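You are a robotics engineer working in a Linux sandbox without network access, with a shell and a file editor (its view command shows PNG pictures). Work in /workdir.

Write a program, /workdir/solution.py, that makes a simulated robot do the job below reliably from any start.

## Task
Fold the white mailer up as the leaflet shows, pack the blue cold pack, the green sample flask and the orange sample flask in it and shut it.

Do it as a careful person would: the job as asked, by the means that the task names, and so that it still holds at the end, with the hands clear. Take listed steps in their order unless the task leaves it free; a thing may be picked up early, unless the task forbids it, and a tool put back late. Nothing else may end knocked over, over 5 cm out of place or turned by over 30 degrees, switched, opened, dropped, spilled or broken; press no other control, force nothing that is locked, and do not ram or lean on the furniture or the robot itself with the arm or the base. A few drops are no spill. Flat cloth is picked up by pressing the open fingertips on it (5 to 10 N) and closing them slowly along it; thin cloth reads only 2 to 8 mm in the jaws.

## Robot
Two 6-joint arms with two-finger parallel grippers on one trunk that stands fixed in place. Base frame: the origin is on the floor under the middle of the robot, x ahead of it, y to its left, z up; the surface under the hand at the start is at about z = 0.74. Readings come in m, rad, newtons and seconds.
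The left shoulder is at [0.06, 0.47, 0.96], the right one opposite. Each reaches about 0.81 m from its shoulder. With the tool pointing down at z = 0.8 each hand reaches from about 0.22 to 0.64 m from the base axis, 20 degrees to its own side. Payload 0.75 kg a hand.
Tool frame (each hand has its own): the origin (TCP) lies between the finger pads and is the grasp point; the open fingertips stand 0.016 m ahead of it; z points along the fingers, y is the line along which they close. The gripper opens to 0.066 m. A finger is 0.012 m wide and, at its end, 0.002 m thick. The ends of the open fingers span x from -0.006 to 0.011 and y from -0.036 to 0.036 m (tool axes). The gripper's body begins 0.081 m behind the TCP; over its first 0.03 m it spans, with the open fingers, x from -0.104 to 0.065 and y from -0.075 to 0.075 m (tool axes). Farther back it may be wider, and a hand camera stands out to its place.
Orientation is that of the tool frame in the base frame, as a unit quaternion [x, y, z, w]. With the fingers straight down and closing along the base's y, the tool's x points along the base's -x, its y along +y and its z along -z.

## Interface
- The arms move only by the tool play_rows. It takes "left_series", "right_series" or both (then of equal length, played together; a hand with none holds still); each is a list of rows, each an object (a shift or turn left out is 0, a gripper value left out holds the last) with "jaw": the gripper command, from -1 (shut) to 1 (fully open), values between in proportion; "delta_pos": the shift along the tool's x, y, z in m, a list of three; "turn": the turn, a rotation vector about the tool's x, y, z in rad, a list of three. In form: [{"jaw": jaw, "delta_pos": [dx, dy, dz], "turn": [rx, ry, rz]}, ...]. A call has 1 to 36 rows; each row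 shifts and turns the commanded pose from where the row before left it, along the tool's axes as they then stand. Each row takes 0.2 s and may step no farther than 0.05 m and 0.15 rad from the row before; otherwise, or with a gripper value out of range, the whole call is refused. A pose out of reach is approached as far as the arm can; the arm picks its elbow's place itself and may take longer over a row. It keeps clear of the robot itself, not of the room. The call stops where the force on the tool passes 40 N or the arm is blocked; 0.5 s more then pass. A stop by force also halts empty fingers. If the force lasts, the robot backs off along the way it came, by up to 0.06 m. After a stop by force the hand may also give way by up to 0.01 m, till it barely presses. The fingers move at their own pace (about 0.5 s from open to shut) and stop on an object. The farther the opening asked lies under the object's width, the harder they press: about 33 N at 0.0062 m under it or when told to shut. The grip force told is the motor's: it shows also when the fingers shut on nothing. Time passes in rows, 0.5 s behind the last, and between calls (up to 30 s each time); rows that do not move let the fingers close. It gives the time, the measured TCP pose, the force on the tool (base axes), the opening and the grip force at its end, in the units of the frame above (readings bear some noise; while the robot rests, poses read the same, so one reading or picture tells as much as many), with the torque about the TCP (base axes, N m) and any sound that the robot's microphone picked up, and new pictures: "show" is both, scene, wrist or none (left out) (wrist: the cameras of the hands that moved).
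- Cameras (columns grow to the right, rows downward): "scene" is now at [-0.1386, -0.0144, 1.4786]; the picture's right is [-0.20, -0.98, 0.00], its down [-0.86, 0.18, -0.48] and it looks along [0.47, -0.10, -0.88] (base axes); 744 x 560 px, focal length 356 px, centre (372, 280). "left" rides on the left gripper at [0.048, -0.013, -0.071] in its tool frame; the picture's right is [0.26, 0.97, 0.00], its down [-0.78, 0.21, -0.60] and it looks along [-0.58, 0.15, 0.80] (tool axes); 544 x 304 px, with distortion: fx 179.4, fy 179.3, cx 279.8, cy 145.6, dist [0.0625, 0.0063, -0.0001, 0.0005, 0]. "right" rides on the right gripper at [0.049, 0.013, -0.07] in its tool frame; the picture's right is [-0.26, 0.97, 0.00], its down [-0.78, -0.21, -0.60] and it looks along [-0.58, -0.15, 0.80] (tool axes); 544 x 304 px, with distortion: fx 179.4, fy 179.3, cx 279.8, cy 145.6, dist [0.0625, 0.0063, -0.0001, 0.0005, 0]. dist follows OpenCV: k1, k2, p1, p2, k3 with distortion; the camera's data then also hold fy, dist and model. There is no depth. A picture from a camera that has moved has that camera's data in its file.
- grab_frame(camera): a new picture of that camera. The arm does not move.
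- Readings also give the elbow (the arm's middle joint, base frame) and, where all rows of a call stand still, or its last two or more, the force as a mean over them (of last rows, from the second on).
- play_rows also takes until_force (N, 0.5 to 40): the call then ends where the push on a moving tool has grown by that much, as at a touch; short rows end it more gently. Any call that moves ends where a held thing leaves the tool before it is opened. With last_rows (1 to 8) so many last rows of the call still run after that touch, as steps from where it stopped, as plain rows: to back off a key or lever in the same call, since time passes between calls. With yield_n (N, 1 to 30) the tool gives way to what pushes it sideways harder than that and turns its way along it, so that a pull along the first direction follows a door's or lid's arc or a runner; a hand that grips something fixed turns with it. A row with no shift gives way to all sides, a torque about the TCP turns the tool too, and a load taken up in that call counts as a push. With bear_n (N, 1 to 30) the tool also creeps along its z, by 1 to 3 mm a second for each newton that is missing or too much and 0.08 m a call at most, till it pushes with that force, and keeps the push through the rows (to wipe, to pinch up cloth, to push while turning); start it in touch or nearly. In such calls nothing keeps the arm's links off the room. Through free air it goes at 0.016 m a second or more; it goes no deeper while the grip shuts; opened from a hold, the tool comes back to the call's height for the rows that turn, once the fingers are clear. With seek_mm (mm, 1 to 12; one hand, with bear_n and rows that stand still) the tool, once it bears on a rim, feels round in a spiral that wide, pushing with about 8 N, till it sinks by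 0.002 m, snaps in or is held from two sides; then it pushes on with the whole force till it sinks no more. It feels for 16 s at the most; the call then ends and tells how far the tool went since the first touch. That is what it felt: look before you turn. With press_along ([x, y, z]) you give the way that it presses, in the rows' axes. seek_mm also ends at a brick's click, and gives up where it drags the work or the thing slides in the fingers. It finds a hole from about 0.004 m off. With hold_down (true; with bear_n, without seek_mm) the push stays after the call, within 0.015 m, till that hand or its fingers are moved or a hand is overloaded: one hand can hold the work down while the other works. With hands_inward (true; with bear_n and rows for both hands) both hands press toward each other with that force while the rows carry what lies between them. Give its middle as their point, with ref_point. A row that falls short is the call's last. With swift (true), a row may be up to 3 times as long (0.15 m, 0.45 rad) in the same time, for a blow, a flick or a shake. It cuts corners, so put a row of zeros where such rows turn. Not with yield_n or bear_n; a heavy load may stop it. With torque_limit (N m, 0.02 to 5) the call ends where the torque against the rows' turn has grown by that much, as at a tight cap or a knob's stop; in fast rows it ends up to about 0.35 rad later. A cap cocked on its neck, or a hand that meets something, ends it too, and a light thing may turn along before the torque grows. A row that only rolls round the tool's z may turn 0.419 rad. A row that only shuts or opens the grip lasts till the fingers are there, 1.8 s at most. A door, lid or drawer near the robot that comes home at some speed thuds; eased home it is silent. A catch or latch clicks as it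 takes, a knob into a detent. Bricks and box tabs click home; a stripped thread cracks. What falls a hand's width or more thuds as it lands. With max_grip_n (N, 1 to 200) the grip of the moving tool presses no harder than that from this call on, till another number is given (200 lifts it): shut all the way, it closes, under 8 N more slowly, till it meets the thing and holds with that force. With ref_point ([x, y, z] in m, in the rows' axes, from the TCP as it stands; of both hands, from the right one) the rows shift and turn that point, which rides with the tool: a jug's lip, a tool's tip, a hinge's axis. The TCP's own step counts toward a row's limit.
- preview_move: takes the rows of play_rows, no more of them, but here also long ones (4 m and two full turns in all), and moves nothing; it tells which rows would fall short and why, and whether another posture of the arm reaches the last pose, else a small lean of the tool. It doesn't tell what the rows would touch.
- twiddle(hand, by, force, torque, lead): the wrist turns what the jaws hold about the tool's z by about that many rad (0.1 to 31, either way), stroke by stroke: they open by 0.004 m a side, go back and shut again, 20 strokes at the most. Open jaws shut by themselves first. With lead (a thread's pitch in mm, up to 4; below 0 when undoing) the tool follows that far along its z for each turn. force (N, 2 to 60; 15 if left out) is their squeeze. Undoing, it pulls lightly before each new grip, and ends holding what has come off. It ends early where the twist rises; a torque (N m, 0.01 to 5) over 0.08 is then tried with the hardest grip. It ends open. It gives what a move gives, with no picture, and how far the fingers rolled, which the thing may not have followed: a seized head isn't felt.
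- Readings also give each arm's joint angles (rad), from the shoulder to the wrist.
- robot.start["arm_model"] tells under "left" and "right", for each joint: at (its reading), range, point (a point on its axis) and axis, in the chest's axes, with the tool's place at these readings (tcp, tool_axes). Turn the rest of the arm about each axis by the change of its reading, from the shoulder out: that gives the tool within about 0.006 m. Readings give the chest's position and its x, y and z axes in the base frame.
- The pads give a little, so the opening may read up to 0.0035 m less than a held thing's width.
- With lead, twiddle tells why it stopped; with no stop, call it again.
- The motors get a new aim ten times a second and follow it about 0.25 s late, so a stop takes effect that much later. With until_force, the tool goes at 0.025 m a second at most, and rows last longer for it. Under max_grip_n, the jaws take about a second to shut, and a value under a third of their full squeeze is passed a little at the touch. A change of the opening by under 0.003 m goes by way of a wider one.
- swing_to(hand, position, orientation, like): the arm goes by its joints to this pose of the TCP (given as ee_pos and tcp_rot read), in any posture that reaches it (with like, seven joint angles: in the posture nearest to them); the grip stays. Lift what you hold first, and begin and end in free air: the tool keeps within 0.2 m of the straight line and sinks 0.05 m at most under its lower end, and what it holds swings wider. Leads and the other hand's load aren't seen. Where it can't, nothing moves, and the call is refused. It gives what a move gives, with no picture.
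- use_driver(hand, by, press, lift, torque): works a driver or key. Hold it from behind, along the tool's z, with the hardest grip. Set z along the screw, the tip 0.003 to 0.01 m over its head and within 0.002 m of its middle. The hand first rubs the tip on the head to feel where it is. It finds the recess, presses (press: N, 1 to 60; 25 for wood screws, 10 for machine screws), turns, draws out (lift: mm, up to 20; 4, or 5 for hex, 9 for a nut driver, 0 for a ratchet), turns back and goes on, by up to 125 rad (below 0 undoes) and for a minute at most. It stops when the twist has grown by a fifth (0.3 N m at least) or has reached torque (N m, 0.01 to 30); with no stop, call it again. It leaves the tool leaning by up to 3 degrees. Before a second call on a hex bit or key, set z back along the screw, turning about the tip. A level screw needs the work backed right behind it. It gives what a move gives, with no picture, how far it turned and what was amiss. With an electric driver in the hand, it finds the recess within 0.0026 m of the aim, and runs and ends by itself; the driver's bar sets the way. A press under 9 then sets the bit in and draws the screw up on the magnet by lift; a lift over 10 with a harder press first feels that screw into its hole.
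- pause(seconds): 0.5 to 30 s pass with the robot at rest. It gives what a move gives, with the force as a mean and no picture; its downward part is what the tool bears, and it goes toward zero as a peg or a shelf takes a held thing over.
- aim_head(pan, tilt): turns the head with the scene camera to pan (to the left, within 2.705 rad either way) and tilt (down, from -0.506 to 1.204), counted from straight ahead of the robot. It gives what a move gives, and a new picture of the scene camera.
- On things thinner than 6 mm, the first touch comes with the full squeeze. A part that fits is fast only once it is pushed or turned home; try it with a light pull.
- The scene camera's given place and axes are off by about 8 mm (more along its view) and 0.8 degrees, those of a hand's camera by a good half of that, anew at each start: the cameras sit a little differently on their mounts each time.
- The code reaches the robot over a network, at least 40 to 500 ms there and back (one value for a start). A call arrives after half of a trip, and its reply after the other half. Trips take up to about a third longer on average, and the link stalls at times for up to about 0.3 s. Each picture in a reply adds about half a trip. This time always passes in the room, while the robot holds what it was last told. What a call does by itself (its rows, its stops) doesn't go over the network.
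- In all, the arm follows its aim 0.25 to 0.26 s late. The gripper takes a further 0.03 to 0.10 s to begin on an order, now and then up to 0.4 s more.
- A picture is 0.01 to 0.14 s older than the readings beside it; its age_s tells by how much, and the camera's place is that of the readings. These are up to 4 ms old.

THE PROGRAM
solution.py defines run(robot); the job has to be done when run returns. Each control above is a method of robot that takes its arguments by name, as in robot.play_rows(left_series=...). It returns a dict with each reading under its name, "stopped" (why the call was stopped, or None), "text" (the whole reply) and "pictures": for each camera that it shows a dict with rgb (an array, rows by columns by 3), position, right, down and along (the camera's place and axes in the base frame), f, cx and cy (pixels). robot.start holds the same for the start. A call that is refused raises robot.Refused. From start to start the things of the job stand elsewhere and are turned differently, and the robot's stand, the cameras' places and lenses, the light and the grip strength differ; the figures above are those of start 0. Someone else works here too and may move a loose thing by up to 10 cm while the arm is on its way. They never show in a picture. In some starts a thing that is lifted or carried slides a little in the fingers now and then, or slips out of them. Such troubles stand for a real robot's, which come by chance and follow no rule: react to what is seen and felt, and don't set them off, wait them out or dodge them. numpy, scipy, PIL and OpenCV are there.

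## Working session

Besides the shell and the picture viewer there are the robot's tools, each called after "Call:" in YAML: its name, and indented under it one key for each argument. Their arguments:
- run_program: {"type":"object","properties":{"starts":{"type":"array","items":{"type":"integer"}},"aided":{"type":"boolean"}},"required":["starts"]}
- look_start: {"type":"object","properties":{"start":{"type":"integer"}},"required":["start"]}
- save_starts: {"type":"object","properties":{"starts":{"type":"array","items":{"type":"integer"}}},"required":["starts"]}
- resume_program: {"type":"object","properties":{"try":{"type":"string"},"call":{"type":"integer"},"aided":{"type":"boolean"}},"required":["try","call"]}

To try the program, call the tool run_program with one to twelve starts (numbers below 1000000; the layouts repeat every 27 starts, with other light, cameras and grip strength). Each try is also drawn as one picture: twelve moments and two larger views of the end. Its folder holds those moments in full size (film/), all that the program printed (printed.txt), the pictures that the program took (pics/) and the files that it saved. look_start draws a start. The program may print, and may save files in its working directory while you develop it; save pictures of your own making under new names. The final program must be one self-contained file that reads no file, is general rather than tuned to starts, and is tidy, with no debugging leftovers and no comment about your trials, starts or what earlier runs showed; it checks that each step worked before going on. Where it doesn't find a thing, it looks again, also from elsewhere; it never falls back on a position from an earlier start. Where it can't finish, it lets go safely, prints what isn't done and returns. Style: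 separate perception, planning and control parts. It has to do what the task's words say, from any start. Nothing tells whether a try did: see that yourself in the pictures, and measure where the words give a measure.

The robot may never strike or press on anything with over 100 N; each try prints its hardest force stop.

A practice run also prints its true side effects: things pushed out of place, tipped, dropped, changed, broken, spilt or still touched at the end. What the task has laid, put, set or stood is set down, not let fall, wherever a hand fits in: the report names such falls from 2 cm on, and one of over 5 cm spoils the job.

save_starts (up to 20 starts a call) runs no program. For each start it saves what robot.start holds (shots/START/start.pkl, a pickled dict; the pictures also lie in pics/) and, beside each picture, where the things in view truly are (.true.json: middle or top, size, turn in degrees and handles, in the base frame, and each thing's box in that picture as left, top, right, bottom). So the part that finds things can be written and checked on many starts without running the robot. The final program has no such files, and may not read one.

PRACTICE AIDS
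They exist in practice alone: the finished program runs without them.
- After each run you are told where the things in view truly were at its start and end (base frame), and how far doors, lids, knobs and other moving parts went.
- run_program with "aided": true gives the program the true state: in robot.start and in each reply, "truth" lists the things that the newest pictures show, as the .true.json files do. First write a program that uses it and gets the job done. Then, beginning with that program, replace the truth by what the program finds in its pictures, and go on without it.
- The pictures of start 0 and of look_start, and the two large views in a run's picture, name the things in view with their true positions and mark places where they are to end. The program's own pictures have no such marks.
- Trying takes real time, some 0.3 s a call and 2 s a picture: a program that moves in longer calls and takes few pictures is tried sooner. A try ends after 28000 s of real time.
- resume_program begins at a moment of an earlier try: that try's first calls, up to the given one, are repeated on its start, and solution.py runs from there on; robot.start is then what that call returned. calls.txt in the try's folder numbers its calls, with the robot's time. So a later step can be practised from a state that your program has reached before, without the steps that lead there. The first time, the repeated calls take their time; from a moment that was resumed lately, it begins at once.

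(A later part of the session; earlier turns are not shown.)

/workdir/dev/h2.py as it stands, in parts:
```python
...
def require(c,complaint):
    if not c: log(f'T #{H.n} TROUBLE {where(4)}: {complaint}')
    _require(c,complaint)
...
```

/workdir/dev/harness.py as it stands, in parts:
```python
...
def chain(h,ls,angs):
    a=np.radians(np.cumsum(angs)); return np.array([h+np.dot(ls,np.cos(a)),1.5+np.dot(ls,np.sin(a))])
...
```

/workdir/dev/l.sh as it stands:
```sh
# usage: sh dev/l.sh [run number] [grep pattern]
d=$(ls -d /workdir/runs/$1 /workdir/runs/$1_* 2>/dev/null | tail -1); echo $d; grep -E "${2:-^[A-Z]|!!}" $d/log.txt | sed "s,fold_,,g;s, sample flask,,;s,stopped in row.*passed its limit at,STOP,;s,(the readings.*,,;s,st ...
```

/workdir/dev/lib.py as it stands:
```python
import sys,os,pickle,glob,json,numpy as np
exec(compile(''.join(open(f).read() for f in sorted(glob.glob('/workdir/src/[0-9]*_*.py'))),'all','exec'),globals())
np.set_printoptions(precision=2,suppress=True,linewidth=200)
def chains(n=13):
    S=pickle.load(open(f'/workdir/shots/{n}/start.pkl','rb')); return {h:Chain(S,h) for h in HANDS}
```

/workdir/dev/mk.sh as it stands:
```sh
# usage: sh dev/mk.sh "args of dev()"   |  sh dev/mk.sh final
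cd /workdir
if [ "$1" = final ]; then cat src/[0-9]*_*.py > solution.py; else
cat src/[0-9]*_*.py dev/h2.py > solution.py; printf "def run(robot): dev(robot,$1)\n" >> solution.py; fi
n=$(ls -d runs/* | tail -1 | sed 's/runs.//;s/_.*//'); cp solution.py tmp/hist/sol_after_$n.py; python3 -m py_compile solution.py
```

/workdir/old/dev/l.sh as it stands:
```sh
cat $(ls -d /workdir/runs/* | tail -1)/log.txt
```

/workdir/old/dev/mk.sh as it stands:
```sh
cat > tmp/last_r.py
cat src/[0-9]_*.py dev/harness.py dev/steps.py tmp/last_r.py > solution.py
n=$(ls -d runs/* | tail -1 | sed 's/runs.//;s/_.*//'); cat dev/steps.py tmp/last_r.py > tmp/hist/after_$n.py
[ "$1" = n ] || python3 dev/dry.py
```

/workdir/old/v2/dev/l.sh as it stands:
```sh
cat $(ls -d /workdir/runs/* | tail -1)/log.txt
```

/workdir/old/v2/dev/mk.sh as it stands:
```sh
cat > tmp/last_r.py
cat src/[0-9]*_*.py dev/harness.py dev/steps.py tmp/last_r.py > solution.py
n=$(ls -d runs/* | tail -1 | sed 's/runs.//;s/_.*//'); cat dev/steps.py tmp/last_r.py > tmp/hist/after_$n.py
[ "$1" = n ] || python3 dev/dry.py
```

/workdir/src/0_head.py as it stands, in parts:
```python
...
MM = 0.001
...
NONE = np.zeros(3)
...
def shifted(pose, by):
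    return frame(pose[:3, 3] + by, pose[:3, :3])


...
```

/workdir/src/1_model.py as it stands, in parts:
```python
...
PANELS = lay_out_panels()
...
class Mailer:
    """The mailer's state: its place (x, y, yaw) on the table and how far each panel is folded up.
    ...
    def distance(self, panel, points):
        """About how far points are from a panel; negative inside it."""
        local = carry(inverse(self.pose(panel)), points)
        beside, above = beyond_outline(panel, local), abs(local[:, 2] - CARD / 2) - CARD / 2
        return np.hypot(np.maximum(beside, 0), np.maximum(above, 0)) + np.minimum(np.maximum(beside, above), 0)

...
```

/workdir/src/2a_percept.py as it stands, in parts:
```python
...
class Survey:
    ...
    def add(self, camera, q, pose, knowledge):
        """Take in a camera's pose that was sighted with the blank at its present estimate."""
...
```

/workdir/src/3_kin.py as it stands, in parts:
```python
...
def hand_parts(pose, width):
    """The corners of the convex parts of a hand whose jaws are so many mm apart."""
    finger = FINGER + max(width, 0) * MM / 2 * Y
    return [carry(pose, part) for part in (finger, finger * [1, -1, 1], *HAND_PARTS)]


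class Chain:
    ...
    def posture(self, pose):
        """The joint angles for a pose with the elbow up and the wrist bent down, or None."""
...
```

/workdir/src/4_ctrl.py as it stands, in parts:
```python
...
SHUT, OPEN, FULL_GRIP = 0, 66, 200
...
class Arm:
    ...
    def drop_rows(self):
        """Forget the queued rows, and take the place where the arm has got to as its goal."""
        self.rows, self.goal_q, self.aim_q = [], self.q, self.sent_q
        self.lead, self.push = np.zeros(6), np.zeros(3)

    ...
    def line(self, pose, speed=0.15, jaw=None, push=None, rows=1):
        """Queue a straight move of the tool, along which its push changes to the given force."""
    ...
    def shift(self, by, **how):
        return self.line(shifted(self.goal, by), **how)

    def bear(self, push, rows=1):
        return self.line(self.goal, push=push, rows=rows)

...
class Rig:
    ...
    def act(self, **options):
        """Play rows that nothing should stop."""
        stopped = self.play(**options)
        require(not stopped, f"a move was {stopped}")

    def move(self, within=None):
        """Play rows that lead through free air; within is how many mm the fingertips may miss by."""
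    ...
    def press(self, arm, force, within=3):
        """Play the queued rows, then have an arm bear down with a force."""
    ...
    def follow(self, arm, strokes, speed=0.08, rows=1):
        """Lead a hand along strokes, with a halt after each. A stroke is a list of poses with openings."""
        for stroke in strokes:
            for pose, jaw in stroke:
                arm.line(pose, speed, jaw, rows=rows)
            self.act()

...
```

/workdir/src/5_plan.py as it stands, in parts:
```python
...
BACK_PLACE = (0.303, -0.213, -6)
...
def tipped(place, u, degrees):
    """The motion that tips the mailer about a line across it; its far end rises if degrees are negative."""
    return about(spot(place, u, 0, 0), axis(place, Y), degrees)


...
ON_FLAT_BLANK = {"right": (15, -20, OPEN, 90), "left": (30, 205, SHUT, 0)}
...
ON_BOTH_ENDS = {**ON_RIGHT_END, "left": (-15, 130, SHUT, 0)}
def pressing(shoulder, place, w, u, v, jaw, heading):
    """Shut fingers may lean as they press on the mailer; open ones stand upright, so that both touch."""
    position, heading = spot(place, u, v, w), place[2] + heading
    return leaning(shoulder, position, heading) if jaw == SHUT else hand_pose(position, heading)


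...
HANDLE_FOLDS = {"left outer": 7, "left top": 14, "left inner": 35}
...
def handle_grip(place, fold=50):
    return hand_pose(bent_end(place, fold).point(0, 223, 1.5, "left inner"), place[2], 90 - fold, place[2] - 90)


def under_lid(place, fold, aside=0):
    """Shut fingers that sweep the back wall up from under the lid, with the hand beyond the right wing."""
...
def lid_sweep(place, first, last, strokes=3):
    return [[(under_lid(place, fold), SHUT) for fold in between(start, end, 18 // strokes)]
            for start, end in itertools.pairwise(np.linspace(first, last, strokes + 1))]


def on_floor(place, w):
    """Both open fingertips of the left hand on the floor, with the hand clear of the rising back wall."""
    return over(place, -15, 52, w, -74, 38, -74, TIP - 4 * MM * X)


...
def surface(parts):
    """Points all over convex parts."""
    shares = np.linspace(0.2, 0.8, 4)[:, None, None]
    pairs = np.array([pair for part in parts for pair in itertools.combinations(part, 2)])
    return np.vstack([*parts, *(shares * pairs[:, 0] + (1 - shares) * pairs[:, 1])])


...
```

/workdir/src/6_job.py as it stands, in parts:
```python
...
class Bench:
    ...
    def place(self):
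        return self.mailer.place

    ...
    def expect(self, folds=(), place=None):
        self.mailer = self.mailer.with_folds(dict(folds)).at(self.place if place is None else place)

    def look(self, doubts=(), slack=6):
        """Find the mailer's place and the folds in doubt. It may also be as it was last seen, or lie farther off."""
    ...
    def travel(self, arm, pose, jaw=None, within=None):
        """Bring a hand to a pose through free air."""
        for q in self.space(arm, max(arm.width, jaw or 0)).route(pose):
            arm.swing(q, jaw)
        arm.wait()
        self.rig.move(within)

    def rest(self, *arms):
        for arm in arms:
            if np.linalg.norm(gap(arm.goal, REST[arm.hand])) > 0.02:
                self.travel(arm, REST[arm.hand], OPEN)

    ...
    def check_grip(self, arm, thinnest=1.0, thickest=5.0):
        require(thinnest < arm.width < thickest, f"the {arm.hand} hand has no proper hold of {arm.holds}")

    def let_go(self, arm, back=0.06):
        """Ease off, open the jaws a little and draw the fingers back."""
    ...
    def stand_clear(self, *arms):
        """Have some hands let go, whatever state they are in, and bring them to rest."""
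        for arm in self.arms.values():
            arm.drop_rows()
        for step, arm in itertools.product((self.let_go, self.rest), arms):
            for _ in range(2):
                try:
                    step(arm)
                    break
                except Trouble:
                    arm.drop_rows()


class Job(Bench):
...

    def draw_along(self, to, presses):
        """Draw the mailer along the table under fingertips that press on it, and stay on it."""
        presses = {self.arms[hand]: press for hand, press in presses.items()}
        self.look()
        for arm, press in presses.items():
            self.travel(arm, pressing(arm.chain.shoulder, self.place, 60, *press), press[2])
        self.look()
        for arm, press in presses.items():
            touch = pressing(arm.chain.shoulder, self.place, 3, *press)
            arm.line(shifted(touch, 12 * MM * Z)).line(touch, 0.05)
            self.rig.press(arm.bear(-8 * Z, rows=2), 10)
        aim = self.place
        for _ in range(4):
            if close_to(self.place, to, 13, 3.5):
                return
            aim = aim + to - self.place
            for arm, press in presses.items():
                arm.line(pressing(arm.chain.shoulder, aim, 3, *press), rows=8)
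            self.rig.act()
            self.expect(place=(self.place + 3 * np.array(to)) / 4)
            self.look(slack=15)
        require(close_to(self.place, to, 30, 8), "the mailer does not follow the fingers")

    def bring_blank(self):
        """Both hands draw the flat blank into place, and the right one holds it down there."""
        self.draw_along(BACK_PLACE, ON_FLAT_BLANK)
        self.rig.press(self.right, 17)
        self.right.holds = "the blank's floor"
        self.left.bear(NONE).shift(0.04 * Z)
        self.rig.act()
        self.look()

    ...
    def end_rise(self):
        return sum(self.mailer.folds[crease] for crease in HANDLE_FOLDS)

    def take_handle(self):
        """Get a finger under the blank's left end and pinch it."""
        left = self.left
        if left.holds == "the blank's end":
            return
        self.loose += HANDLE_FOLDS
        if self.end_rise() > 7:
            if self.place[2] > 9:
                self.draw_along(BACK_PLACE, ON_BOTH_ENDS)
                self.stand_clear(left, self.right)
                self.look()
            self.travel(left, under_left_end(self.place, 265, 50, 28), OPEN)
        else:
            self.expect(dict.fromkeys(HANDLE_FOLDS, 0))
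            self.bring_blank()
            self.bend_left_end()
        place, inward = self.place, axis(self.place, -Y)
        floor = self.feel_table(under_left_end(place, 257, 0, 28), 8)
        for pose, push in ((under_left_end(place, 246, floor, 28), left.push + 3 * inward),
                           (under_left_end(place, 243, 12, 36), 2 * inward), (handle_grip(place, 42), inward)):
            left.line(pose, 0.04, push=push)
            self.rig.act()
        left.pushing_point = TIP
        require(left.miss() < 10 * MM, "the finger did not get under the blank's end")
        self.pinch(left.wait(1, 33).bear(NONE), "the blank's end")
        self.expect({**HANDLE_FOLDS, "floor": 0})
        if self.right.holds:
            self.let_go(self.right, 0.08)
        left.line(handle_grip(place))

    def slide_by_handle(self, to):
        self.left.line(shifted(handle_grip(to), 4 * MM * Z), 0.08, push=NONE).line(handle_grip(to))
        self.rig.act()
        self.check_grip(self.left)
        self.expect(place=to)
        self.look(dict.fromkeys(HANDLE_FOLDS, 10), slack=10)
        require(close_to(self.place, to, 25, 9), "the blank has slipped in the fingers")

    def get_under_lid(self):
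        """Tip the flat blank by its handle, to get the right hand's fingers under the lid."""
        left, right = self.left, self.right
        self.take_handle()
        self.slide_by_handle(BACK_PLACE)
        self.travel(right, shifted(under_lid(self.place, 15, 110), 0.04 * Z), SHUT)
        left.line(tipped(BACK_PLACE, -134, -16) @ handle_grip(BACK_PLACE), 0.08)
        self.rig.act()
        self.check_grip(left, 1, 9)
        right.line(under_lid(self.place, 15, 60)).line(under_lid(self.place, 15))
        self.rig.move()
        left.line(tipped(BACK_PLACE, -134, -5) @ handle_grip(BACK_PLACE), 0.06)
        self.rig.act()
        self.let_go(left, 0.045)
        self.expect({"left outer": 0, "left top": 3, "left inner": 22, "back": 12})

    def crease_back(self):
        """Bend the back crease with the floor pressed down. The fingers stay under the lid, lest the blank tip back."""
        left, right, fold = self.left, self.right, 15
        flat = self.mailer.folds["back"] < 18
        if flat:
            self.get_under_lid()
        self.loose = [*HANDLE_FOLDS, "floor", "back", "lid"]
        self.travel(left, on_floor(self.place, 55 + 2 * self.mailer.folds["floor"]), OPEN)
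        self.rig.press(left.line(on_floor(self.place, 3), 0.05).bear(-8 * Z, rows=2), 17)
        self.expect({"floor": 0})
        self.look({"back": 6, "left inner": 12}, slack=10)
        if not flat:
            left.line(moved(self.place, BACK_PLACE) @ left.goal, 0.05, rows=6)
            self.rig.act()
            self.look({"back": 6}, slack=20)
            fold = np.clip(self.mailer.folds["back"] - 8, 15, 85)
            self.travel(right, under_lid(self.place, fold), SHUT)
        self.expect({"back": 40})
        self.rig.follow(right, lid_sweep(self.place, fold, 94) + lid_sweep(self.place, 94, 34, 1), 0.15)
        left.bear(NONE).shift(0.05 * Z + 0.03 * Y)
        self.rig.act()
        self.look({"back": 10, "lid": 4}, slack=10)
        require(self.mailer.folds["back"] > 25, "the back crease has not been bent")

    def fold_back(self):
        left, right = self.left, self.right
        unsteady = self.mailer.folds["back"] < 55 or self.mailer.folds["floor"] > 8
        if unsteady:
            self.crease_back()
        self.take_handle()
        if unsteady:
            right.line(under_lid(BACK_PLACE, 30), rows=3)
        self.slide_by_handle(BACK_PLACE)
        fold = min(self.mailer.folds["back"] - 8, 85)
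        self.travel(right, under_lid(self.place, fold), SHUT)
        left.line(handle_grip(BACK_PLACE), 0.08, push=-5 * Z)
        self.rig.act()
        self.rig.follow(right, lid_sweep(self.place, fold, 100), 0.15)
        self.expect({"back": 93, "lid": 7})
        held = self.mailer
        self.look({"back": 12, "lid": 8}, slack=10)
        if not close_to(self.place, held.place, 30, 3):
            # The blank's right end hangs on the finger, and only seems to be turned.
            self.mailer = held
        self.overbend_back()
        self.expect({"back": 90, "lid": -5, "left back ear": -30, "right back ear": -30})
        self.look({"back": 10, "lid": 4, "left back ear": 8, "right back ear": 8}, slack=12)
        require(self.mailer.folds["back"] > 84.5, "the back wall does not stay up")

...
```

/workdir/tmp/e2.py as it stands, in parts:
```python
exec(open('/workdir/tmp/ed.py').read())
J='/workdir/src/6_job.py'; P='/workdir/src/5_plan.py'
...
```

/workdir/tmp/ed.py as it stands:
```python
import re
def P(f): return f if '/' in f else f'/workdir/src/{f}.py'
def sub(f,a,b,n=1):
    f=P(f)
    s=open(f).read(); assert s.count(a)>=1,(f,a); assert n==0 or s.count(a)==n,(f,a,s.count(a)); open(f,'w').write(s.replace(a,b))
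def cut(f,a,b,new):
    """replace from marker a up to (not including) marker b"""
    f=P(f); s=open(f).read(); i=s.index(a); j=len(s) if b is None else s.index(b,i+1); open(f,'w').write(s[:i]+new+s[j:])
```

```bash
cd /workdir; cat > tmp/e.py <<'E'
exec(open('/workdir/tmp/ed.py').read())
sub('6_job','''        """Have some hands let go, whatever state they are in, and bring them to rest."""
        for arm in self.arms.values():
            arm.drop_rows()
        for step, arm in itertools.product((self.let_go, self.rest), arms):
            for _ in range(2):
''','''        """Have some hands let go, whatever state they are in, and bring them to rest; those with a hold go last."""
        for arm in self.arms.values():
            arm.drop_rows()
        groups = [arm for arm in arms if not arm.holds], [arm for arm in arms if arm.holds]
        for step, arm in [job for group in groups for job in itertools.product((self.let_go, self.rest), group)]:
            for _ in range(2):
''')
sub('6_job','''            self.travel(arm, pressing(arm.chain.shoulder, self.place, 60, *press), press[2])
''','''            self.travel(arm, pressing(arm.chain.shoulder, self.place, 60 + self.mailer.folds["floor"], *press), press[2])
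''')
sub('6_job','''        aim = self.place
        for _ in range(4):''','''        self.expect({"floor": 0})
        aim = self.place
        for _ in range(4):''')
cut('6_job','''    def get_under_lid(self):''','''        self.expect({"back": 93, "lid": 7})''','''    def get_under_flat_lid(self):
        """Tip the flat blank by its handle, to get the right hand's fingers under the lid."""
        left, right = self.left, self.right
        self.take_handle()
        self.slide_by_handle(BACK_PLACE)
        self.travel(right, shifted(under_lid(self.place, 15, 110), 0.04 * Z), SHUT)
        left.line(tipped(BACK_PLACE, -134, -16) @ handle_grip(BACK_PLACE), 0.08)
        self.rig.act()
        self.check_grip(left, 1, 9)
        right.line(under_lid(self.place, 15, 60)).line(under_lid(self.place, 15))
        self.rig.move()
        left.line(tipped(BACK_PLACE, -134, -5) @ handle_grip(BACK_PLACE), 0.06)
        self.rig.act()
        self.let_go(left, 0.045)
        self.expect({"left outer": 0, "left top": 3, "left inner": 22, "back": 12})

    def get_under_raised_lid(self):
        """Bring the right hand's fingers under the lid from the side. Returns the fold at which they meet it."""
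        fold = np.clip(self.mailer.folds["back"] - 9, 15, 85)
        self.travel(self.right, under_lid(self.place, fold, 110), SHUT)
        self.right.line(under_lid(self.place, fold))
        self.rig.move()
        return fold

    def crease_back(self):
        """Bend the back crease with the floor pressed down. The fingers stay under the lid, lest the blank tip back."""
        left, right, flat = self.left, self.right, self.mailer.folds["back"] < 18
        if flat:
            self.get_under_flat_lid()
        else:
            self.draw_along(BACK_PLACE, ON_BOTH_ENDS)
            self.let_go(left)
        self.loose = [*HANDLE_FOLDS, "floor", "back", "lid"]
        self.travel(left, on_floor(self.place, 55), OPEN)
        self.rig.press(left.line(on_floor(self.place, 3), 0.05).bear(-8 * Z, rows=2), 17)
        left.holds = "the blank's floor"
        if not flat:
            self.let_go(right)
        self.look({"back": 6, "left inner": 12}, slack=10)
        fold = 15 if flat else self.get_under_raised_lid()
        self.expect({"back": 40})
        self.rig.follow(right, lid_sweep(self.place, fold, 94) + lid_sweep(self.place, 94, 34, 1), 0.15)
        left.bear(NONE).shift(0.05 * Z + 0.03 * Y)
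        left.holds = None
        self.rig.act()
        self.look({"back": 10, "lid": 4}, slack=10)
        require(self.mailer.folds["back"] > 28, "the back crease has not been bent")

    def fold_back(self):
        left, right = self.left, self.right
        unsteady = self.mailer.folds["back"] < 55 or self.mailer.folds["floor"] > 8
        if unsteady:
            self.crease_back()
        self.take_handle()
        if unsteady:
            right.line(under_lid(BACK_PLACE, 30), rows=3)
        self.slide_by_handle(BACK_PLACE)
        fold = 30 if unsteady else self.get_under_raised_lid()
        left.line(handle_grip(BACK_PLACE), 0.08, push=-5 * Z)
        self.rig.act()
        self.rig.follow(right, lid_sweep(self.place, fold, 100), 0.15)
''')
sub('6_job','''        if self.end_rise() > 7:
            if self.place[2] > 9:
                self.draw_along(BACK_PLACE, ON_BOTH_ENDS)
''','''        if self.end_rise() > 7:
            if self.place[2] > 9:
                self.draw_along(BACK_PLACE, ON_BOTH_ENDS)
''')
E
python3 tmp/e.py; cat > tmp/t5.py <<'E'
exec(open('/workdir/dev/lib.py').read())
C=chains(); c=C['right']
for dp in [(0,0,0),(.012,.01,3.5),(.012,-.012,0),(.008,-.012,-3.5),(-.012,.01,3.5),(0,0,6),(0,0,-6)]:
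    P=np.add(BACK_PLACE,dp)
    print(dp,[(f,*(int(c.posture(under_lid(P,f,a)) is not None) for a in (110,55,0))) for f in (15,22,28,40,50,60,75,85)])
P=BACK_PLACE
for f in (15,22,28,40,50,60,75,85):
    m=Mailer(P,{'back':f+9}); print(f,[round(min(m.distance(p,surface(hand_parts(under_lid(P,f,a),0))).min() for p in PANELS)*1e3) for a in (110,80,55,25,0)], surface(hand_parts(under_lid(P,f,110),0))[:,1].min().round(3))
for dp in [(0,0,0),(.012,.012,9),(.02,-.015,12),(-.02,0,-9)]:
    P=np.add(BACK_PLACE,dp); print(dp,[[C[h].posture(pressing(C[h].shoulder,P,w,*p)) is not None for w in (3,60,95)] for h,p in ON_BOTH_ENDS.items()])
E
python3 tmp/t5.py; sed -n 1,400p runs/113_start34/log.txt | awk '/step 2/,/TROUBLE/' | cut -c1-190 | tail -14
```

```text
(0, 0, 0) [(15, 1, 1, 1), (22, 1, 1, 1), (28, 1, 1, 1), (40, 1, 1, 1), (50, 1, 1, 1), (60, 1, 1, 1), (75, 1, 1, 1), (85, 1, 1, 1)]
(0.012, 0.01, 3.5) [(15, 1, 1, 1), (22, 1, 1, 1), (28, 1, 1, 1), (40, 1, 1, 1), (50, 1, 1, 1), (60, 1, 1, 1), (75, 1, 1, 1), (85, 1, 1, 1)]
(0.012, -0.012, 0) [(15, 1, 1, 1), (22, 1, 1, 1), (28, 1, 1, 1), (40, 1, 1, 1), (50, 1, 1, 1), (60, 1, 1, 1), (75, 1, 1, 1), (85, 1, 1, 1)]
(0.008, -0.012, -3.5) [(15, 1, 1, 1), (22, 1, 1, 1), (28, 1, 1, 1), (40, 1, 1, 1), (50, 1, 1, 1), (60, 1, 1, 1), (75, 1, 1, 1), (85, 1, 1, 1)]
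(-0.012, 0.01, 3.5) [(15, 1, 1, 1), (22, 1, 1, 1), (28, 1, 1, 1), (40, 1, 1, 1), (50, 1, 1, 1), (60, 1, 1, 1), (75, 1, 1, 1), (85, 1, 1, 1)]
(0, 0, 6) [(15, 1, 1, 1), (22, 1, 1, 1), (28, 1, 1, 1), (40, 1, 1, 1), (50, 1, 1, 1), (60, 1, 1, 1), (75, 1, 1, 1), (85, 1, 1, 1)]
(0, 0, -6) [(15, 1, 1, 1), (22, 1, 1, 1), (28, 1, 1, 1), (40, 1, 1, 1), (50, 1, 1, 1), (60, 1, 1, 1), (75, 1, 1, 1), (85, 1, 1, 1)]
15 [65, 53, 42, 13, 1] -0.644
22 [71, 57, 43, 23, 9] -0.638
28 [72, 57, 43, 26, 12] -0.637
40 [71, 56, 43, 31, 20] -0.632
50 [68, 55, 42, 34, 27] -0.625
60 [64, 54, 42, 36, 34] -0.616
75 [49, 43, 37, 35, 35] -0.596
85 [41, 36, 34, 34, 34] -0.58
(0, 0, 0) [[True, True, True], [True, True, True]]
(0.012, 0.012, 9) [[True, True, True], [True, True, True]]
(0.02, -0.015, 12) [[True, True, True], [True, True, True]]
(-0.02, 0, -9) [[True, True, True], [True, True, True]]
L #67 t125 take_handle>bring_blank>draw_along (298 -212 -7.6) err (-1 0 0.1) mis 0.0 |
 #68 take_handle>bring_blank R1 [38 -19 2] e[0 0 -1] F[-4 -1 17] w65.4 
 #69 take_handle>bring_blank L3 [27 211 34] e[0 4 -9] F[0 0 -5] w0.0 
L #70 t129 take_handle>bring_blank (299 -213 -7.5) err (-1 -0 0.1) mis 0.0 |
 #71 bend_left_end>travel L3 [0 225 40] e[0 2 -6] F[8 -13 -4] w66.1 
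 #72 bend_left_end>feel_table L2 [0 223 13] e[0 0 1] F[1 -2 3] w66.1 
 #73 bend_left_end>feel_table L2 [-2 225 5] e[-2 2 -1] F[-6 8 7] w66.1 
 #74 take_handle>bend_left_end L3 [-6 214 6] e[-6 -2 1] F[-6 23 9] w66.1 R3 [38 -19 2] e[0 0 -1] F[-4 -6 18] w65.4 
 #75 take_handle>bend_left_end L3 [-16 206 12] e[-16 -6 -9] F[-1 11 -6] w66.1 R3 [40 -17 2] e[2 2 -1] F[-2 -10 13] w66.0 
 #76 take_handle>bend_left_end L3 [-14 193 36] e[-14 -5 -6] F[-5 20 0] w66.2 R3 [42 -18 2] e[4 1 -1] F[-2 -11 12] w66.0 
 #77 take_handle>bend_left_end L3 [-21 161 56] e[-21 -21 4] F[-8 14 1] w66.1 R3 [40 -14 2] e[2 5 -1] F[-3 -7 11] w66.0 
 #78 take_handle>bend_left_end L2 [4 194 60] e[4 1 -3] F[8 -14 -4] w66.1 R2 [40 -15 2] e[2 4 -1] F[-2 5 12] w66.0 
L #79 t140 take_handle>bend_left_end (303 -228 -3.2) err (-1 -0 0.1) Li=2/1 mis 0.001 |
T #79 TROUBLE take_handle>bend_left_end: the blank's end has slipped off the finger
```

```bash
cd /workdir; cat > tmp/e.py <<'E'
exec(open('/workdir/tmp/ed.py').read())
cut('6_job','''    def draw_along(self''','''        self.expect({"floor": 0})
        aim''','''    def press_on(self, arm, press, force):
        touch = pressing(arm.chain.shoulder, self.place, 3, *press)
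        arm.line(shifted(touch, 12 * MM * Z)).line(touch, 0.05)
        self.rig.press(arm.bear(-8 * Z, rows=2), force)

    def draw_along(self, to, presses):
        """Draw the mailer along the table under fingertips that press on it, and stay on it."""
        presses = {self.arms[hand]: press for hand, press in presses.items()}
        self.look()
        for arm, press in presses.items():
            self.travel(arm, pressing(arm.chain.shoulder, self.place, 60 + self.mailer.folds["floor"], *press), press[2])
        self.look()
        for arm, press in presses.items():
            self.press_on(arm, press, 10)
''')
sub('6_job','''        self.rig.press(self.right, 17)
''','''        self.press_on(self.right.bear(NONE).shift(12 * MM * Z), ON_FLAT_BLANK["right"], 17)
''')
E
python3 tmp/e.py; python3 dev/dry.py 12 5 | tail -8; sh dev/mk.sh "stop=4,watch=('crease_back',),inject={12:[('take_handle',4,'fold_back')],1:[('crease_back',12)],7:[('overbend_back',1)],9:[('crease_back',13)]}"
```

```text
S ck#0 t0 real 1 step 0: find the flat mailer
S ck#2 t4 real 1 step 1: make room for the folding
I drag the blue cold pack left (413 90 28.0) (415 115 28.0)
I drag the orange sample flask right (542 -462 -80.0) (465 -470 -80.0)
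S ck#14 t22 real 2 step 2: take hold of the blank
S ck#39 t58 real 4 step 3: fold up the back wall
S ck#78 t127 real 6 step 4: fold up the front wall
S END ck#91 t151 real 7 -
```

Call:
run_program:
  starts: [39,28,34,36]
  aided: true

```text
start 39: the program ran to its end; ended at 267 s after 150 calls; force stops 0; side effects: sample box left inner is still touched; picture: runs/114_start39/film.png
truly, at the start (base frame, m): white mailer middle [0.283, -0.229, 0.741], turned -101.0 degrees; blue cold pack middle [0.413, 0.09, 0.748], turned 28.0 degrees; white mailer inside top [0.287, -0.229, 0.743], turned -101.0 degrees; green sample flask middle [0.537, 0.027, 0.749], turned -93.0 degrees; orange sample flask middle [0.542, -0.462, 0.749], turned -80.0 degrees; white mailer left inner wall middle [0.322, -0.02, 0.741], turned to 0.0 degrees (shut 90.0, open 0.0); white mailer left wall top middle [0.315, -0.06, 0.741], turned to 0.0 degrees (shut 90.0, open 0.0); white mailer left outer wall middle [0.307, -0.1, 0.741], turned to -0.0 degrees (shut 90.0, open 0.0); white mailer left front ear middle [0.211, -0.096, 0.741], turned to -0.0 degrees (shut 90.0, open 0.0); white mailer left back ear middle [0.398, -0.132, 0.741], turned to 0.0 degrees (shut 90.0, open 0.0); white mailer front wall middle [0.188, -0.211, 0.741], turned to -0.0 degrees (shut 90.0, open 0.0); white mailer right wall top middle [0.251, -0.397, 0.741], turned to 0.0 degrees (shut 90.0, open 0.0); white mailer right outer wall middle [0.258, -0.357, 0.741], turned to -0.0 degrees (shut 90.0, open 0.0); white mailer right back ear middle [0.355, -0.361, 0.741], turned to 0.0 degrees (shut 90.0, open 0.0); white mailer left lid wing middle [0.491, -0.156, 0.741], turned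 to 0.0 degrees (shut 90.0, open 0.0); yellow cream spout middle [0.291, 0.262, 0.76], turned -55.0 degrees
truly, at the end (base frame, m): white mailer middle [0.282, -0.211, 0.743], turned -103.0 degrees; blue cold pack middle [0.417, 0.116, 0.748], turned 28.0 degrees; white mailer inside top [0.286, -0.211, 0.744], turned -103.0 degrees; green sample flask middle [0.537, 0.027, 0.749], turned -93.0 degrees; orange sample flask middle [0.476, -0.467, 0.749], turned -80.0 degrees; white mailer left inner wall middle [0.326, -0.015, 0.77], turned to 43.0 degrees (shut 90.0, open 0.0); white mailer left wall top middle [0.319, -0.043, 0.743], turned to 4.0 degrees (shut 90.0, open 0.0); white mailer back wall middle [0.34, -0.224, 0.779], turned to 90.7 degrees (shut 90.0, open 0.0); white mailer lid middle [0.347, -0.225, 0.874], turned to -6.8 degrees (shut 90.0, open 0.0); white mailer left outer wall middle [0.31, -0.083, 0.743], turned to -0.1 degrees (shut 90.0, open 0.0); white mailer left back ear middle [0.378, -0.117, 0.778], turned to -33.5 degrees (shut 90.0, open 0.0); white mailer right back ear middle [0.329, -0.336, 0.777], turned to -33.5 degrees (shut 90.0, open 0.0); white mailer left lid wing middle [0.372, -0.118, 0.873], turned to -0.9 degrees (shut 90.0, open 0.0); white mailer right lid wing middle [0.323, -0.333, 0.873], turned to -0.5 degrees (shut 90.0, open 0.0); white mailer left front ear middle [0.214, -0.076, 0.746], turned to 1.1 degrees (shut 90.0, open 0.0); white mailer tuck flap middle [0.358, -0.228, 0.964], turned to 0.4 degrees (shut 90.0, open 0.0)
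truly, parts that move: white mailer left inner wall turns from 90 (shut) to 0 (open) degrees: 0 at the start, -0.5 to 49.2 on the way, 43 at the end; white mailer left wall top turns from 90 (shut) to 0 (open) degrees: 0 at the start, -0.3 to 11.5 on the way, 4 at the end; white mailer left outer wall turns from 90 (shut) to 0 (open) degrees: -0 at the start, -0.5 to 10.4 on the way, -0.1 at the end; white mailer left front ear turns from 90 (shut) to 0 (open) degrees: -0 at the start, -0 to 1.3 on the way, 1.1 at the end; white mailer left back ear turns from 90 (shut) to 0 (open) degrees: 0 at the start, -71 to 0 on the way, -33.5 at the end; white mailer front wall turns from 90 (shut) to 0 (open) degrees: -0 at the start, -0 to 1.8 on the way, 0.8 at the end; white mailer right wall top turns from 90 (shut) to 0 (open) degrees: 0 at the start, -0.5 to 0 on the way, -0.5 at the end; white mailer right outer wall turns from 90 (shut) to 0 (open) degrees: -0 at the start, -0 to 0.6 on the way, 0.3 at the end

start 28: the program ran to its end; ended at 307 s after 148 calls; force stops 0; side effects: sample box left inner is still touched; picture: runs/114_start28/film.png
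truly, at the start (base frame, m): white mailer middle [0.264, -0.191, 0.741], turned -86.0 degrees; blue cold pack middle [0.332, 0.105, 0.748], turned 13.0 degrees; white mailer inside top [0.268, -0.191, 0.743], turned -86.0 degrees; green sample flask middle [0.582, 0.0, 0.749], turned -74.0 degrees; orange sample flask middle [0.471, -0.399, 0.749], turned -113.0 degrees; white mailer right back ear middle [0.368, -0.3, 0.741], turned to 0.0 degrees (shut 90.0, open 0.0); white mailer right wall top middle [0.277, -0.362, 0.741], turned to 0.0 degrees (shut 90.0, open 0.0); white mailer right outer wall middle [0.274, -0.322, 0.741], turned to -0.0 degrees (shut 90.0, open 0.0); white mailer right inner wall middle [0.28, -0.402, 0.741], turned to 0.0 degrees (shut 90.0, open 0.0); white mailer right lid wing middle [0.463, -0.286, 0.741], turned to 0.0 degrees (shut 90.0, open 0.0); white mailer left inner wall middle [0.248, 0.02, 0.741], turned to 0.0 degrees (shut 90.0, open 0.0); white mailer left wall top middle [0.251, -0.02, 0.741], turned to 0.0 degrees (shut 90.0, open 0.0); white mailer back wall middle [0.36, -0.184, 0.741], turned to -0.0 degrees (shut 90.0, open 0.0); white mailer left outer wall middle [0.254, -0.06, 0.741], turned to -0.0 degrees (shut 90.0, open 0.0); white mailer left back ear middle [0.35, -0.068, 0.741], turned to 0.0 degrees (shut 90.0, open 0.0); white mailer lid middle [0.455, -0.176, 0.741], turned to -0.0 degrees (shut 90.0, open 0.0)
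truly, at the end (base frame, m): white mailer middle [0.279, -0.219, 0.742], turned -103.0 degrees; blue cold pack middle [0.415, 0.115, 0.748], turned 14.0 degrees; white mailer inside top [0.283, -0.22, 0.743], turned -103.0 degrees; green sample flask middle [0.582, 0.0, 0.749], turned -74.0 degrees; orange sample flask middle [0.469, -0.469, 0.749], turned -114.0 degrees; white mailer left inner wall middle [0.324, -0.021, 0.767], turned to 35.3 degrees (shut 90.0, open 0.0); white mailer back wall middle [0.335, -0.232, 0.779], turned to 93.1 degrees (shut 90.0, open 0.0); white mailer left wall top middle [0.317, -0.052, 0.742], turned to 6.2 degrees (shut 90.0, open 0.0); white mailer lid middle [0.336, -0.232, 0.874], turned to -6.7 degrees (shut 90.0, open 0.0); white mailer left outer wall middle [0.308, -0.091, 0.741], turned to -0.1 degrees (shut 90.0, open 0.0); white mailer left back ear middle [0.374, -0.126, 0.778], turned to -34.2 degrees (shut 90.0, open 0.0); white mailer right back ear middle [0.325, -0.344, 0.778], turned to -34.2 degrees (shut 90.0, open 0.0); white mailer left lid wing middle [0.361, -0.125, 0.873], turned to -0.9 degrees (shut 90.0, open 0.0); white mailer right lid wing middle [0.312, -0.34, 0.873], turned to -0.7 degrees (shut 90.0, open 0.0); white mailer left front ear middle [0.212, -0.085, 0.743], turned to 1.0 degrees (shut 90.0, open 0.0); white mailer tuck flap middle [0.342, -0.233, 0.965], turned to 0.4 degrees (shut 90.0, open 0.0)
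truly, parts that move: white mailer right back ear turns from 90 (shut) to 0 (open) degrees: 0 at the start, -71.3 to 0.6 on the way, -34.2 at the end; white mailer right wall top turns from 90 (shut) to 0 (open) degrees: 0 at the start, -0.4 to 0.2 on the way, -0.4 at the end; white mailer right outer wall turns from 90 (shut) to 0 (open) degrees: -0 at the start, -0.1 to 0.5 on the way, 0.3 at the end; white mailer right inner wall turns from 90 (shut) to 0 (open) degrees: 0 at the start, 0 to 0.4 on the way, 0.4 at the end; white mailer right lid wing turns from 90 (shut) to 0 (open) degrees: 0 at the start, -9.3 to 5 on the way, -0.7 at the end; white mailer left inner wall turns from 90 (shut) to 0 (open) degrees: 0 at the start, 0 to 40.3 on the way, 35.3 at the end; white mailer left wall top turns from 90 (shut) to 0 (open) degrees: 0 at the start, -0.4 to 10.1 on the way, 6.2 at the end; white mailer back wall turns from 90 (shut) to 0 (open) degrees: -0 at the start, -0.6 to 160.7 on the way, 93.1 at the end

start 34: the program ran to its end; ended at 276 s after 152 calls; force stops 0; side effects: sample box left inner is still touched; picture: runs/114_start34/film.png
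truly, at the start (base frame, m): white mailer middle [0.264, -0.211, 0.741], turned -109.0 degrees; blue cold pack middle [0.339, 0.108, 0.748], turned 8.0 degrees; white mailer inside top [0.268, -0.212, 0.743], turned -109.0 degrees; green sample flask middle [0.528, -0.074, 0.749], turned -98.0 degrees; orange sample flask middle [0.515, -0.454, 0.749], turned -75.0 degrees; white mailer left inner wall middle [0.332, -0.01, 0.741], turned to 0.0 degrees (shut 90.0, open 0.0); white mailer left wall top middle [0.319, -0.048, 0.741], turned to 0.0 degrees (shut 90.0, open 0.0); white mailer left outer wall middle [0.306, -0.087, 0.741], turned to -0.0 degrees (shut 90.0, open 0.0); white mailer left front ear middle [0.211, -0.07, 0.741], turned to -0.0 degrees (shut 90.0, open 0.0); white mailer left back ear middle [0.392, -0.131, 0.741], turned to 0.0 degrees (shut 90.0, open 0.0); white mailer right back ear middle [0.318, -0.352, 0.741], turned to 0.0 degrees (shut 90.0, open 0.0); white mailer right outer wall middle [0.223, -0.335, 0.741], turned to -0.0 degrees (shut 90.0, open 0.0); white mailer right wall top middle [0.21, -0.374, 0.741], turned to 0.0 degrees (shut 90.0, open 0.0); white mailer front wall middle [0.173, -0.18, 0.741], turned to -0.0 degrees (shut 90.0, open 0.0); white mailer right inner wall middle [0.197, -0.412, 0.741], turned to 0.0 degrees (shut 90.0, open 0.0); white mailer right lid wing middle [0.411, -0.376, 0.741], turned to 0.0 degrees (shut 90.0, open 0.0)
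truly, at the end (base frame, m): white mailer middle [0.276, -0.221, 0.742], turned -103.0 degrees; blue cold pack middle [0.417, 0.109, 0.748], turned 9.0 degrees; white mailer inside top [0.279, -0.222, 0.743], turned -103.0 degrees; green sample flask middle [0.525, 0.043, 0.749], turned -98.0 degrees; orange sample flask middle [0.455, -0.504, 0.749], turned -78.0 degrees; white mailer left inner wall middle [0.32, -0.024, 0.767], turned to 41.1 degrees (shut 90.0, open 0.0); white mailer back wall middle [0.332, -0.233, 0.779], turned to 92.0 degrees (shut 90.0, open 0.0); white mailer left wall top middle [0.313, -0.053, 0.742], turned to 2.9 degrees (shut 90.0, open 0.0); white mailer lid middle [0.335, -0.234, 0.874], turned to -6.2 degrees (shut 90.0, open 0.0); white mailer left outer wall middle [0.304, -0.093, 0.741], turned to -0.1 degrees (shut 90.0, open 0.0); white mailer right back ear middle [0.321, -0.346, 0.778], turned to -32.5 degrees (shut 90.0, open 0.0); white mailer left back ear middle [0.371, -0.127, 0.778], turned to -32.5 degrees (shut 90.0, open 0.0); white mailer right lid wing middle [0.311, -0.342, 0.873], turned to -0.6 degrees (shut 90.0, open 0.0); white mailer left lid wing middle [0.359, -0.127, 0.873], turned to -0.9 degrees (shut 90.0, open 0.0); white mailer left front ear middle [0.208, -0.086, 0.742], turned to 1.0 degrees (shut 90.0, open 0.0); white mailer tuck flap middle [0.341, -0.236, 0.965], turned to 0.3 degrees (shut 90.0, open 0.0)
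truly, parts that move: white mailer left inner wall turns from 90 (shut) to 0 (open) degrees: 0 at the start, 0 to 46.9 on the way, 41.1 at the end; white mailer left wall top turns from 90 (shut) to 0 (open) degrees: 0 at the start, -1.1 to 12.4 on the way, 2.9 at the end; white mailer left outer wall turns from 90 (shut) to 0 (open) degrees: -0 at the start, -0.2 to 11.1 on the way, -0.1 at the end; white mailer left front ear turns from 90 (shut) to 0 (open) degrees: -0 at the start, -0 to 1.3 on the way, 1 at the end; white mailer left back ear turns from 90 (shut) to 0 (open) degrees: 0 at the start, -69 to 0 on the way, -32.5 at the end; white mailer right back ear turns from 90 (shut) to 0 (open) degrees: 0 at the start, -69 to 0 on the way, -32.5 at the end; white mailer right outer wall turns from 90 (shut) to 0 (open) degrees: -0 at the start, -0 to 0.6 on the way, 0.2 at the end; white mailer right wall top turns from 90 (shut) to 0 (open) degrees: 0 at the start, 0 to 0.1 on the way, 0.1 at the end

start 36: the program ran to its end; ended at 278 s after 150 calls; force stops 0; side effects: sample box left inner is still touched; picture: runs/114_start36/film.png
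truly, at the start (base frame, m): white mailer middle [0.305, -0.212, 0.741], turned -81.0 degrees; blue cold pack middle [0.386, 0.087, 0.748], turned -21.0 degrees; white mailer inside top [0.309, -0.211, 0.743], turned -81.0 degrees; green sample flask middle [0.511, 0.047, 0.749], turned -105.0 degrees; orange sample flask middle [0.444, -0.449, 0.749], turned -114.0 degrees; white mailer right outer wall middle [0.325, -0.341, 0.741], turned to -0.0 degrees (shut 90.0, open 0.0); white mailer right back ear middle [0.417, -0.312, 0.741], turned to 0.0 degrees (shut 90.0, open 0.0); white mailer right wall top middle [0.331, -0.381, 0.741], turned to 0.0 degrees (shut 90.0, open 0.0); white mailer right inner wall middle [0.337, -0.421, 0.741], turned to 0.0 degrees (shut 90.0, open 0.0); white mailer back wall middle [0.401, -0.197, 0.741], turned to -0.0 degrees (shut 90.0, open 0.0); white mailer right front ear middle [0.229, -0.341, 0.741], turned to -0.0 degrees (shut 90.0, open 0.0); white mailer right lid wing middle [0.511, -0.291, 0.741], turned to 0.0 degrees (shut 90.0, open 0.0); white mailer front wall middle [0.21, -0.226, 0.741], turned to -0.0 degrees (shut 90.0, open 0.0); white mailer lid middle [0.494, -0.182, 0.741], turned to -0.0 degrees (shut 90.0, open 0.0); white mailer left inner wall middle [0.273, -0.002, 0.741], turned to 0.0 degrees (shut 90.0, open 0.0); white mailer left wall top middle [0.279, -0.042, 0.741], turned to 0.0 degrees (shut 90.0, open 0.0)
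truly, at the end (base frame, m): white mailer middle [0.284, -0.216, 0.742], turned -101.0 degrees; blue cold pack middle [0.414, 0.117, 0.748], turned -21.0 degrees; white mailer inside top [0.288, -0.217, 0.743], turned -101.0 degrees; green sample flask middle [0.511, 0.047, 0.749], turned -105.0 degrees; orange sample flask middle [0.47, -0.467, 0.749], turned -114.0 degrees; white mailer left inner wall middle [0.322, -0.019, 0.768], turned to 40.0 degrees (shut 90.0, open 0.0); white mailer back wall middle [0.34, -0.227, 0.779], turned to 92.2 degrees (shut 90.0, open 0.0); white mailer left wall top middle [0.316, -0.047, 0.742], turned to 5.4 degrees (shut 90.0, open 0.0); white mailer lid middle [0.341, -0.227, 0.874], turned to -4.3 degrees (shut 90.0, open 0.0); white mailer left outer wall middle [0.308, -0.088, 0.741], turned to -0.1 degrees (shut 90.0, open 0.0); white mailer right back ear middle [0.333, -0.34, 0.778], turned to -32.5 degrees (shut 90.0, open 0.0); white mailer left back ear middle [0.376, -0.12, 0.778], turned to -32.5 degrees (shut 90.0, open 0.0); white mailer right lid wing middle [0.321, -0.335, 0.873], turned to -1.1 degrees (shut 90.0, open 0.0); white mailer left lid wing middle [0.362, -0.119, 0.873], turned to -0.9 degrees (shut 90.0, open 0.0); white mailer left front ear middle [0.212, -0.084, 0.743], turned to 1.1 degrees (shut 90.0, open 0.0); white mailer tuck flap middle [0.344, -0.228, 0.965], turned to 0.4 degrees (shut 90.0, open 0.0)
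truly, parts that move: white mailer right outer wall turns from 90 (shut) to 0 (open) degrees: -0 at the start, -0 to 0.5 on the way, 0.5 at the end; white mailer right back ear turns from 90 (shut) to 0 (open) degrees: 0 at the start, -68.7 to 0.2 on the way, -32.5 at the end; white mailer right wall top turns from 90 (shut) to 0 (open) degrees: 0 at the start, -0.6 to 0 on the way, -0.6 at the end; white mailer right inner wall turns from 90 (shut) to 0 (open) degrees: 0 at the start, 0 to 0.6 on the way, 0.6 at the end; white mailer back wall turns from 90 (shut) to 0 (open) degrees: -0 at the start, -1.1 to 160.1 on the way, 92.2 at the end; white mailer right front ear turns from 90 (shut) to 0 (open) degrees: -0 at the start, -0 to 0.6 on the way, 0.6 at the end; white mailer right lid wing turns from 90 (shut) to 0 (open) degrees: 0 at the start, -1.1 to 4.8 on the way, -1.1 at the end; white mailer front wall turns from 90 (shut) to 0 (open) degrees: -0 at the start, -0 to 1.7 on the way, 0.8 at the end
```

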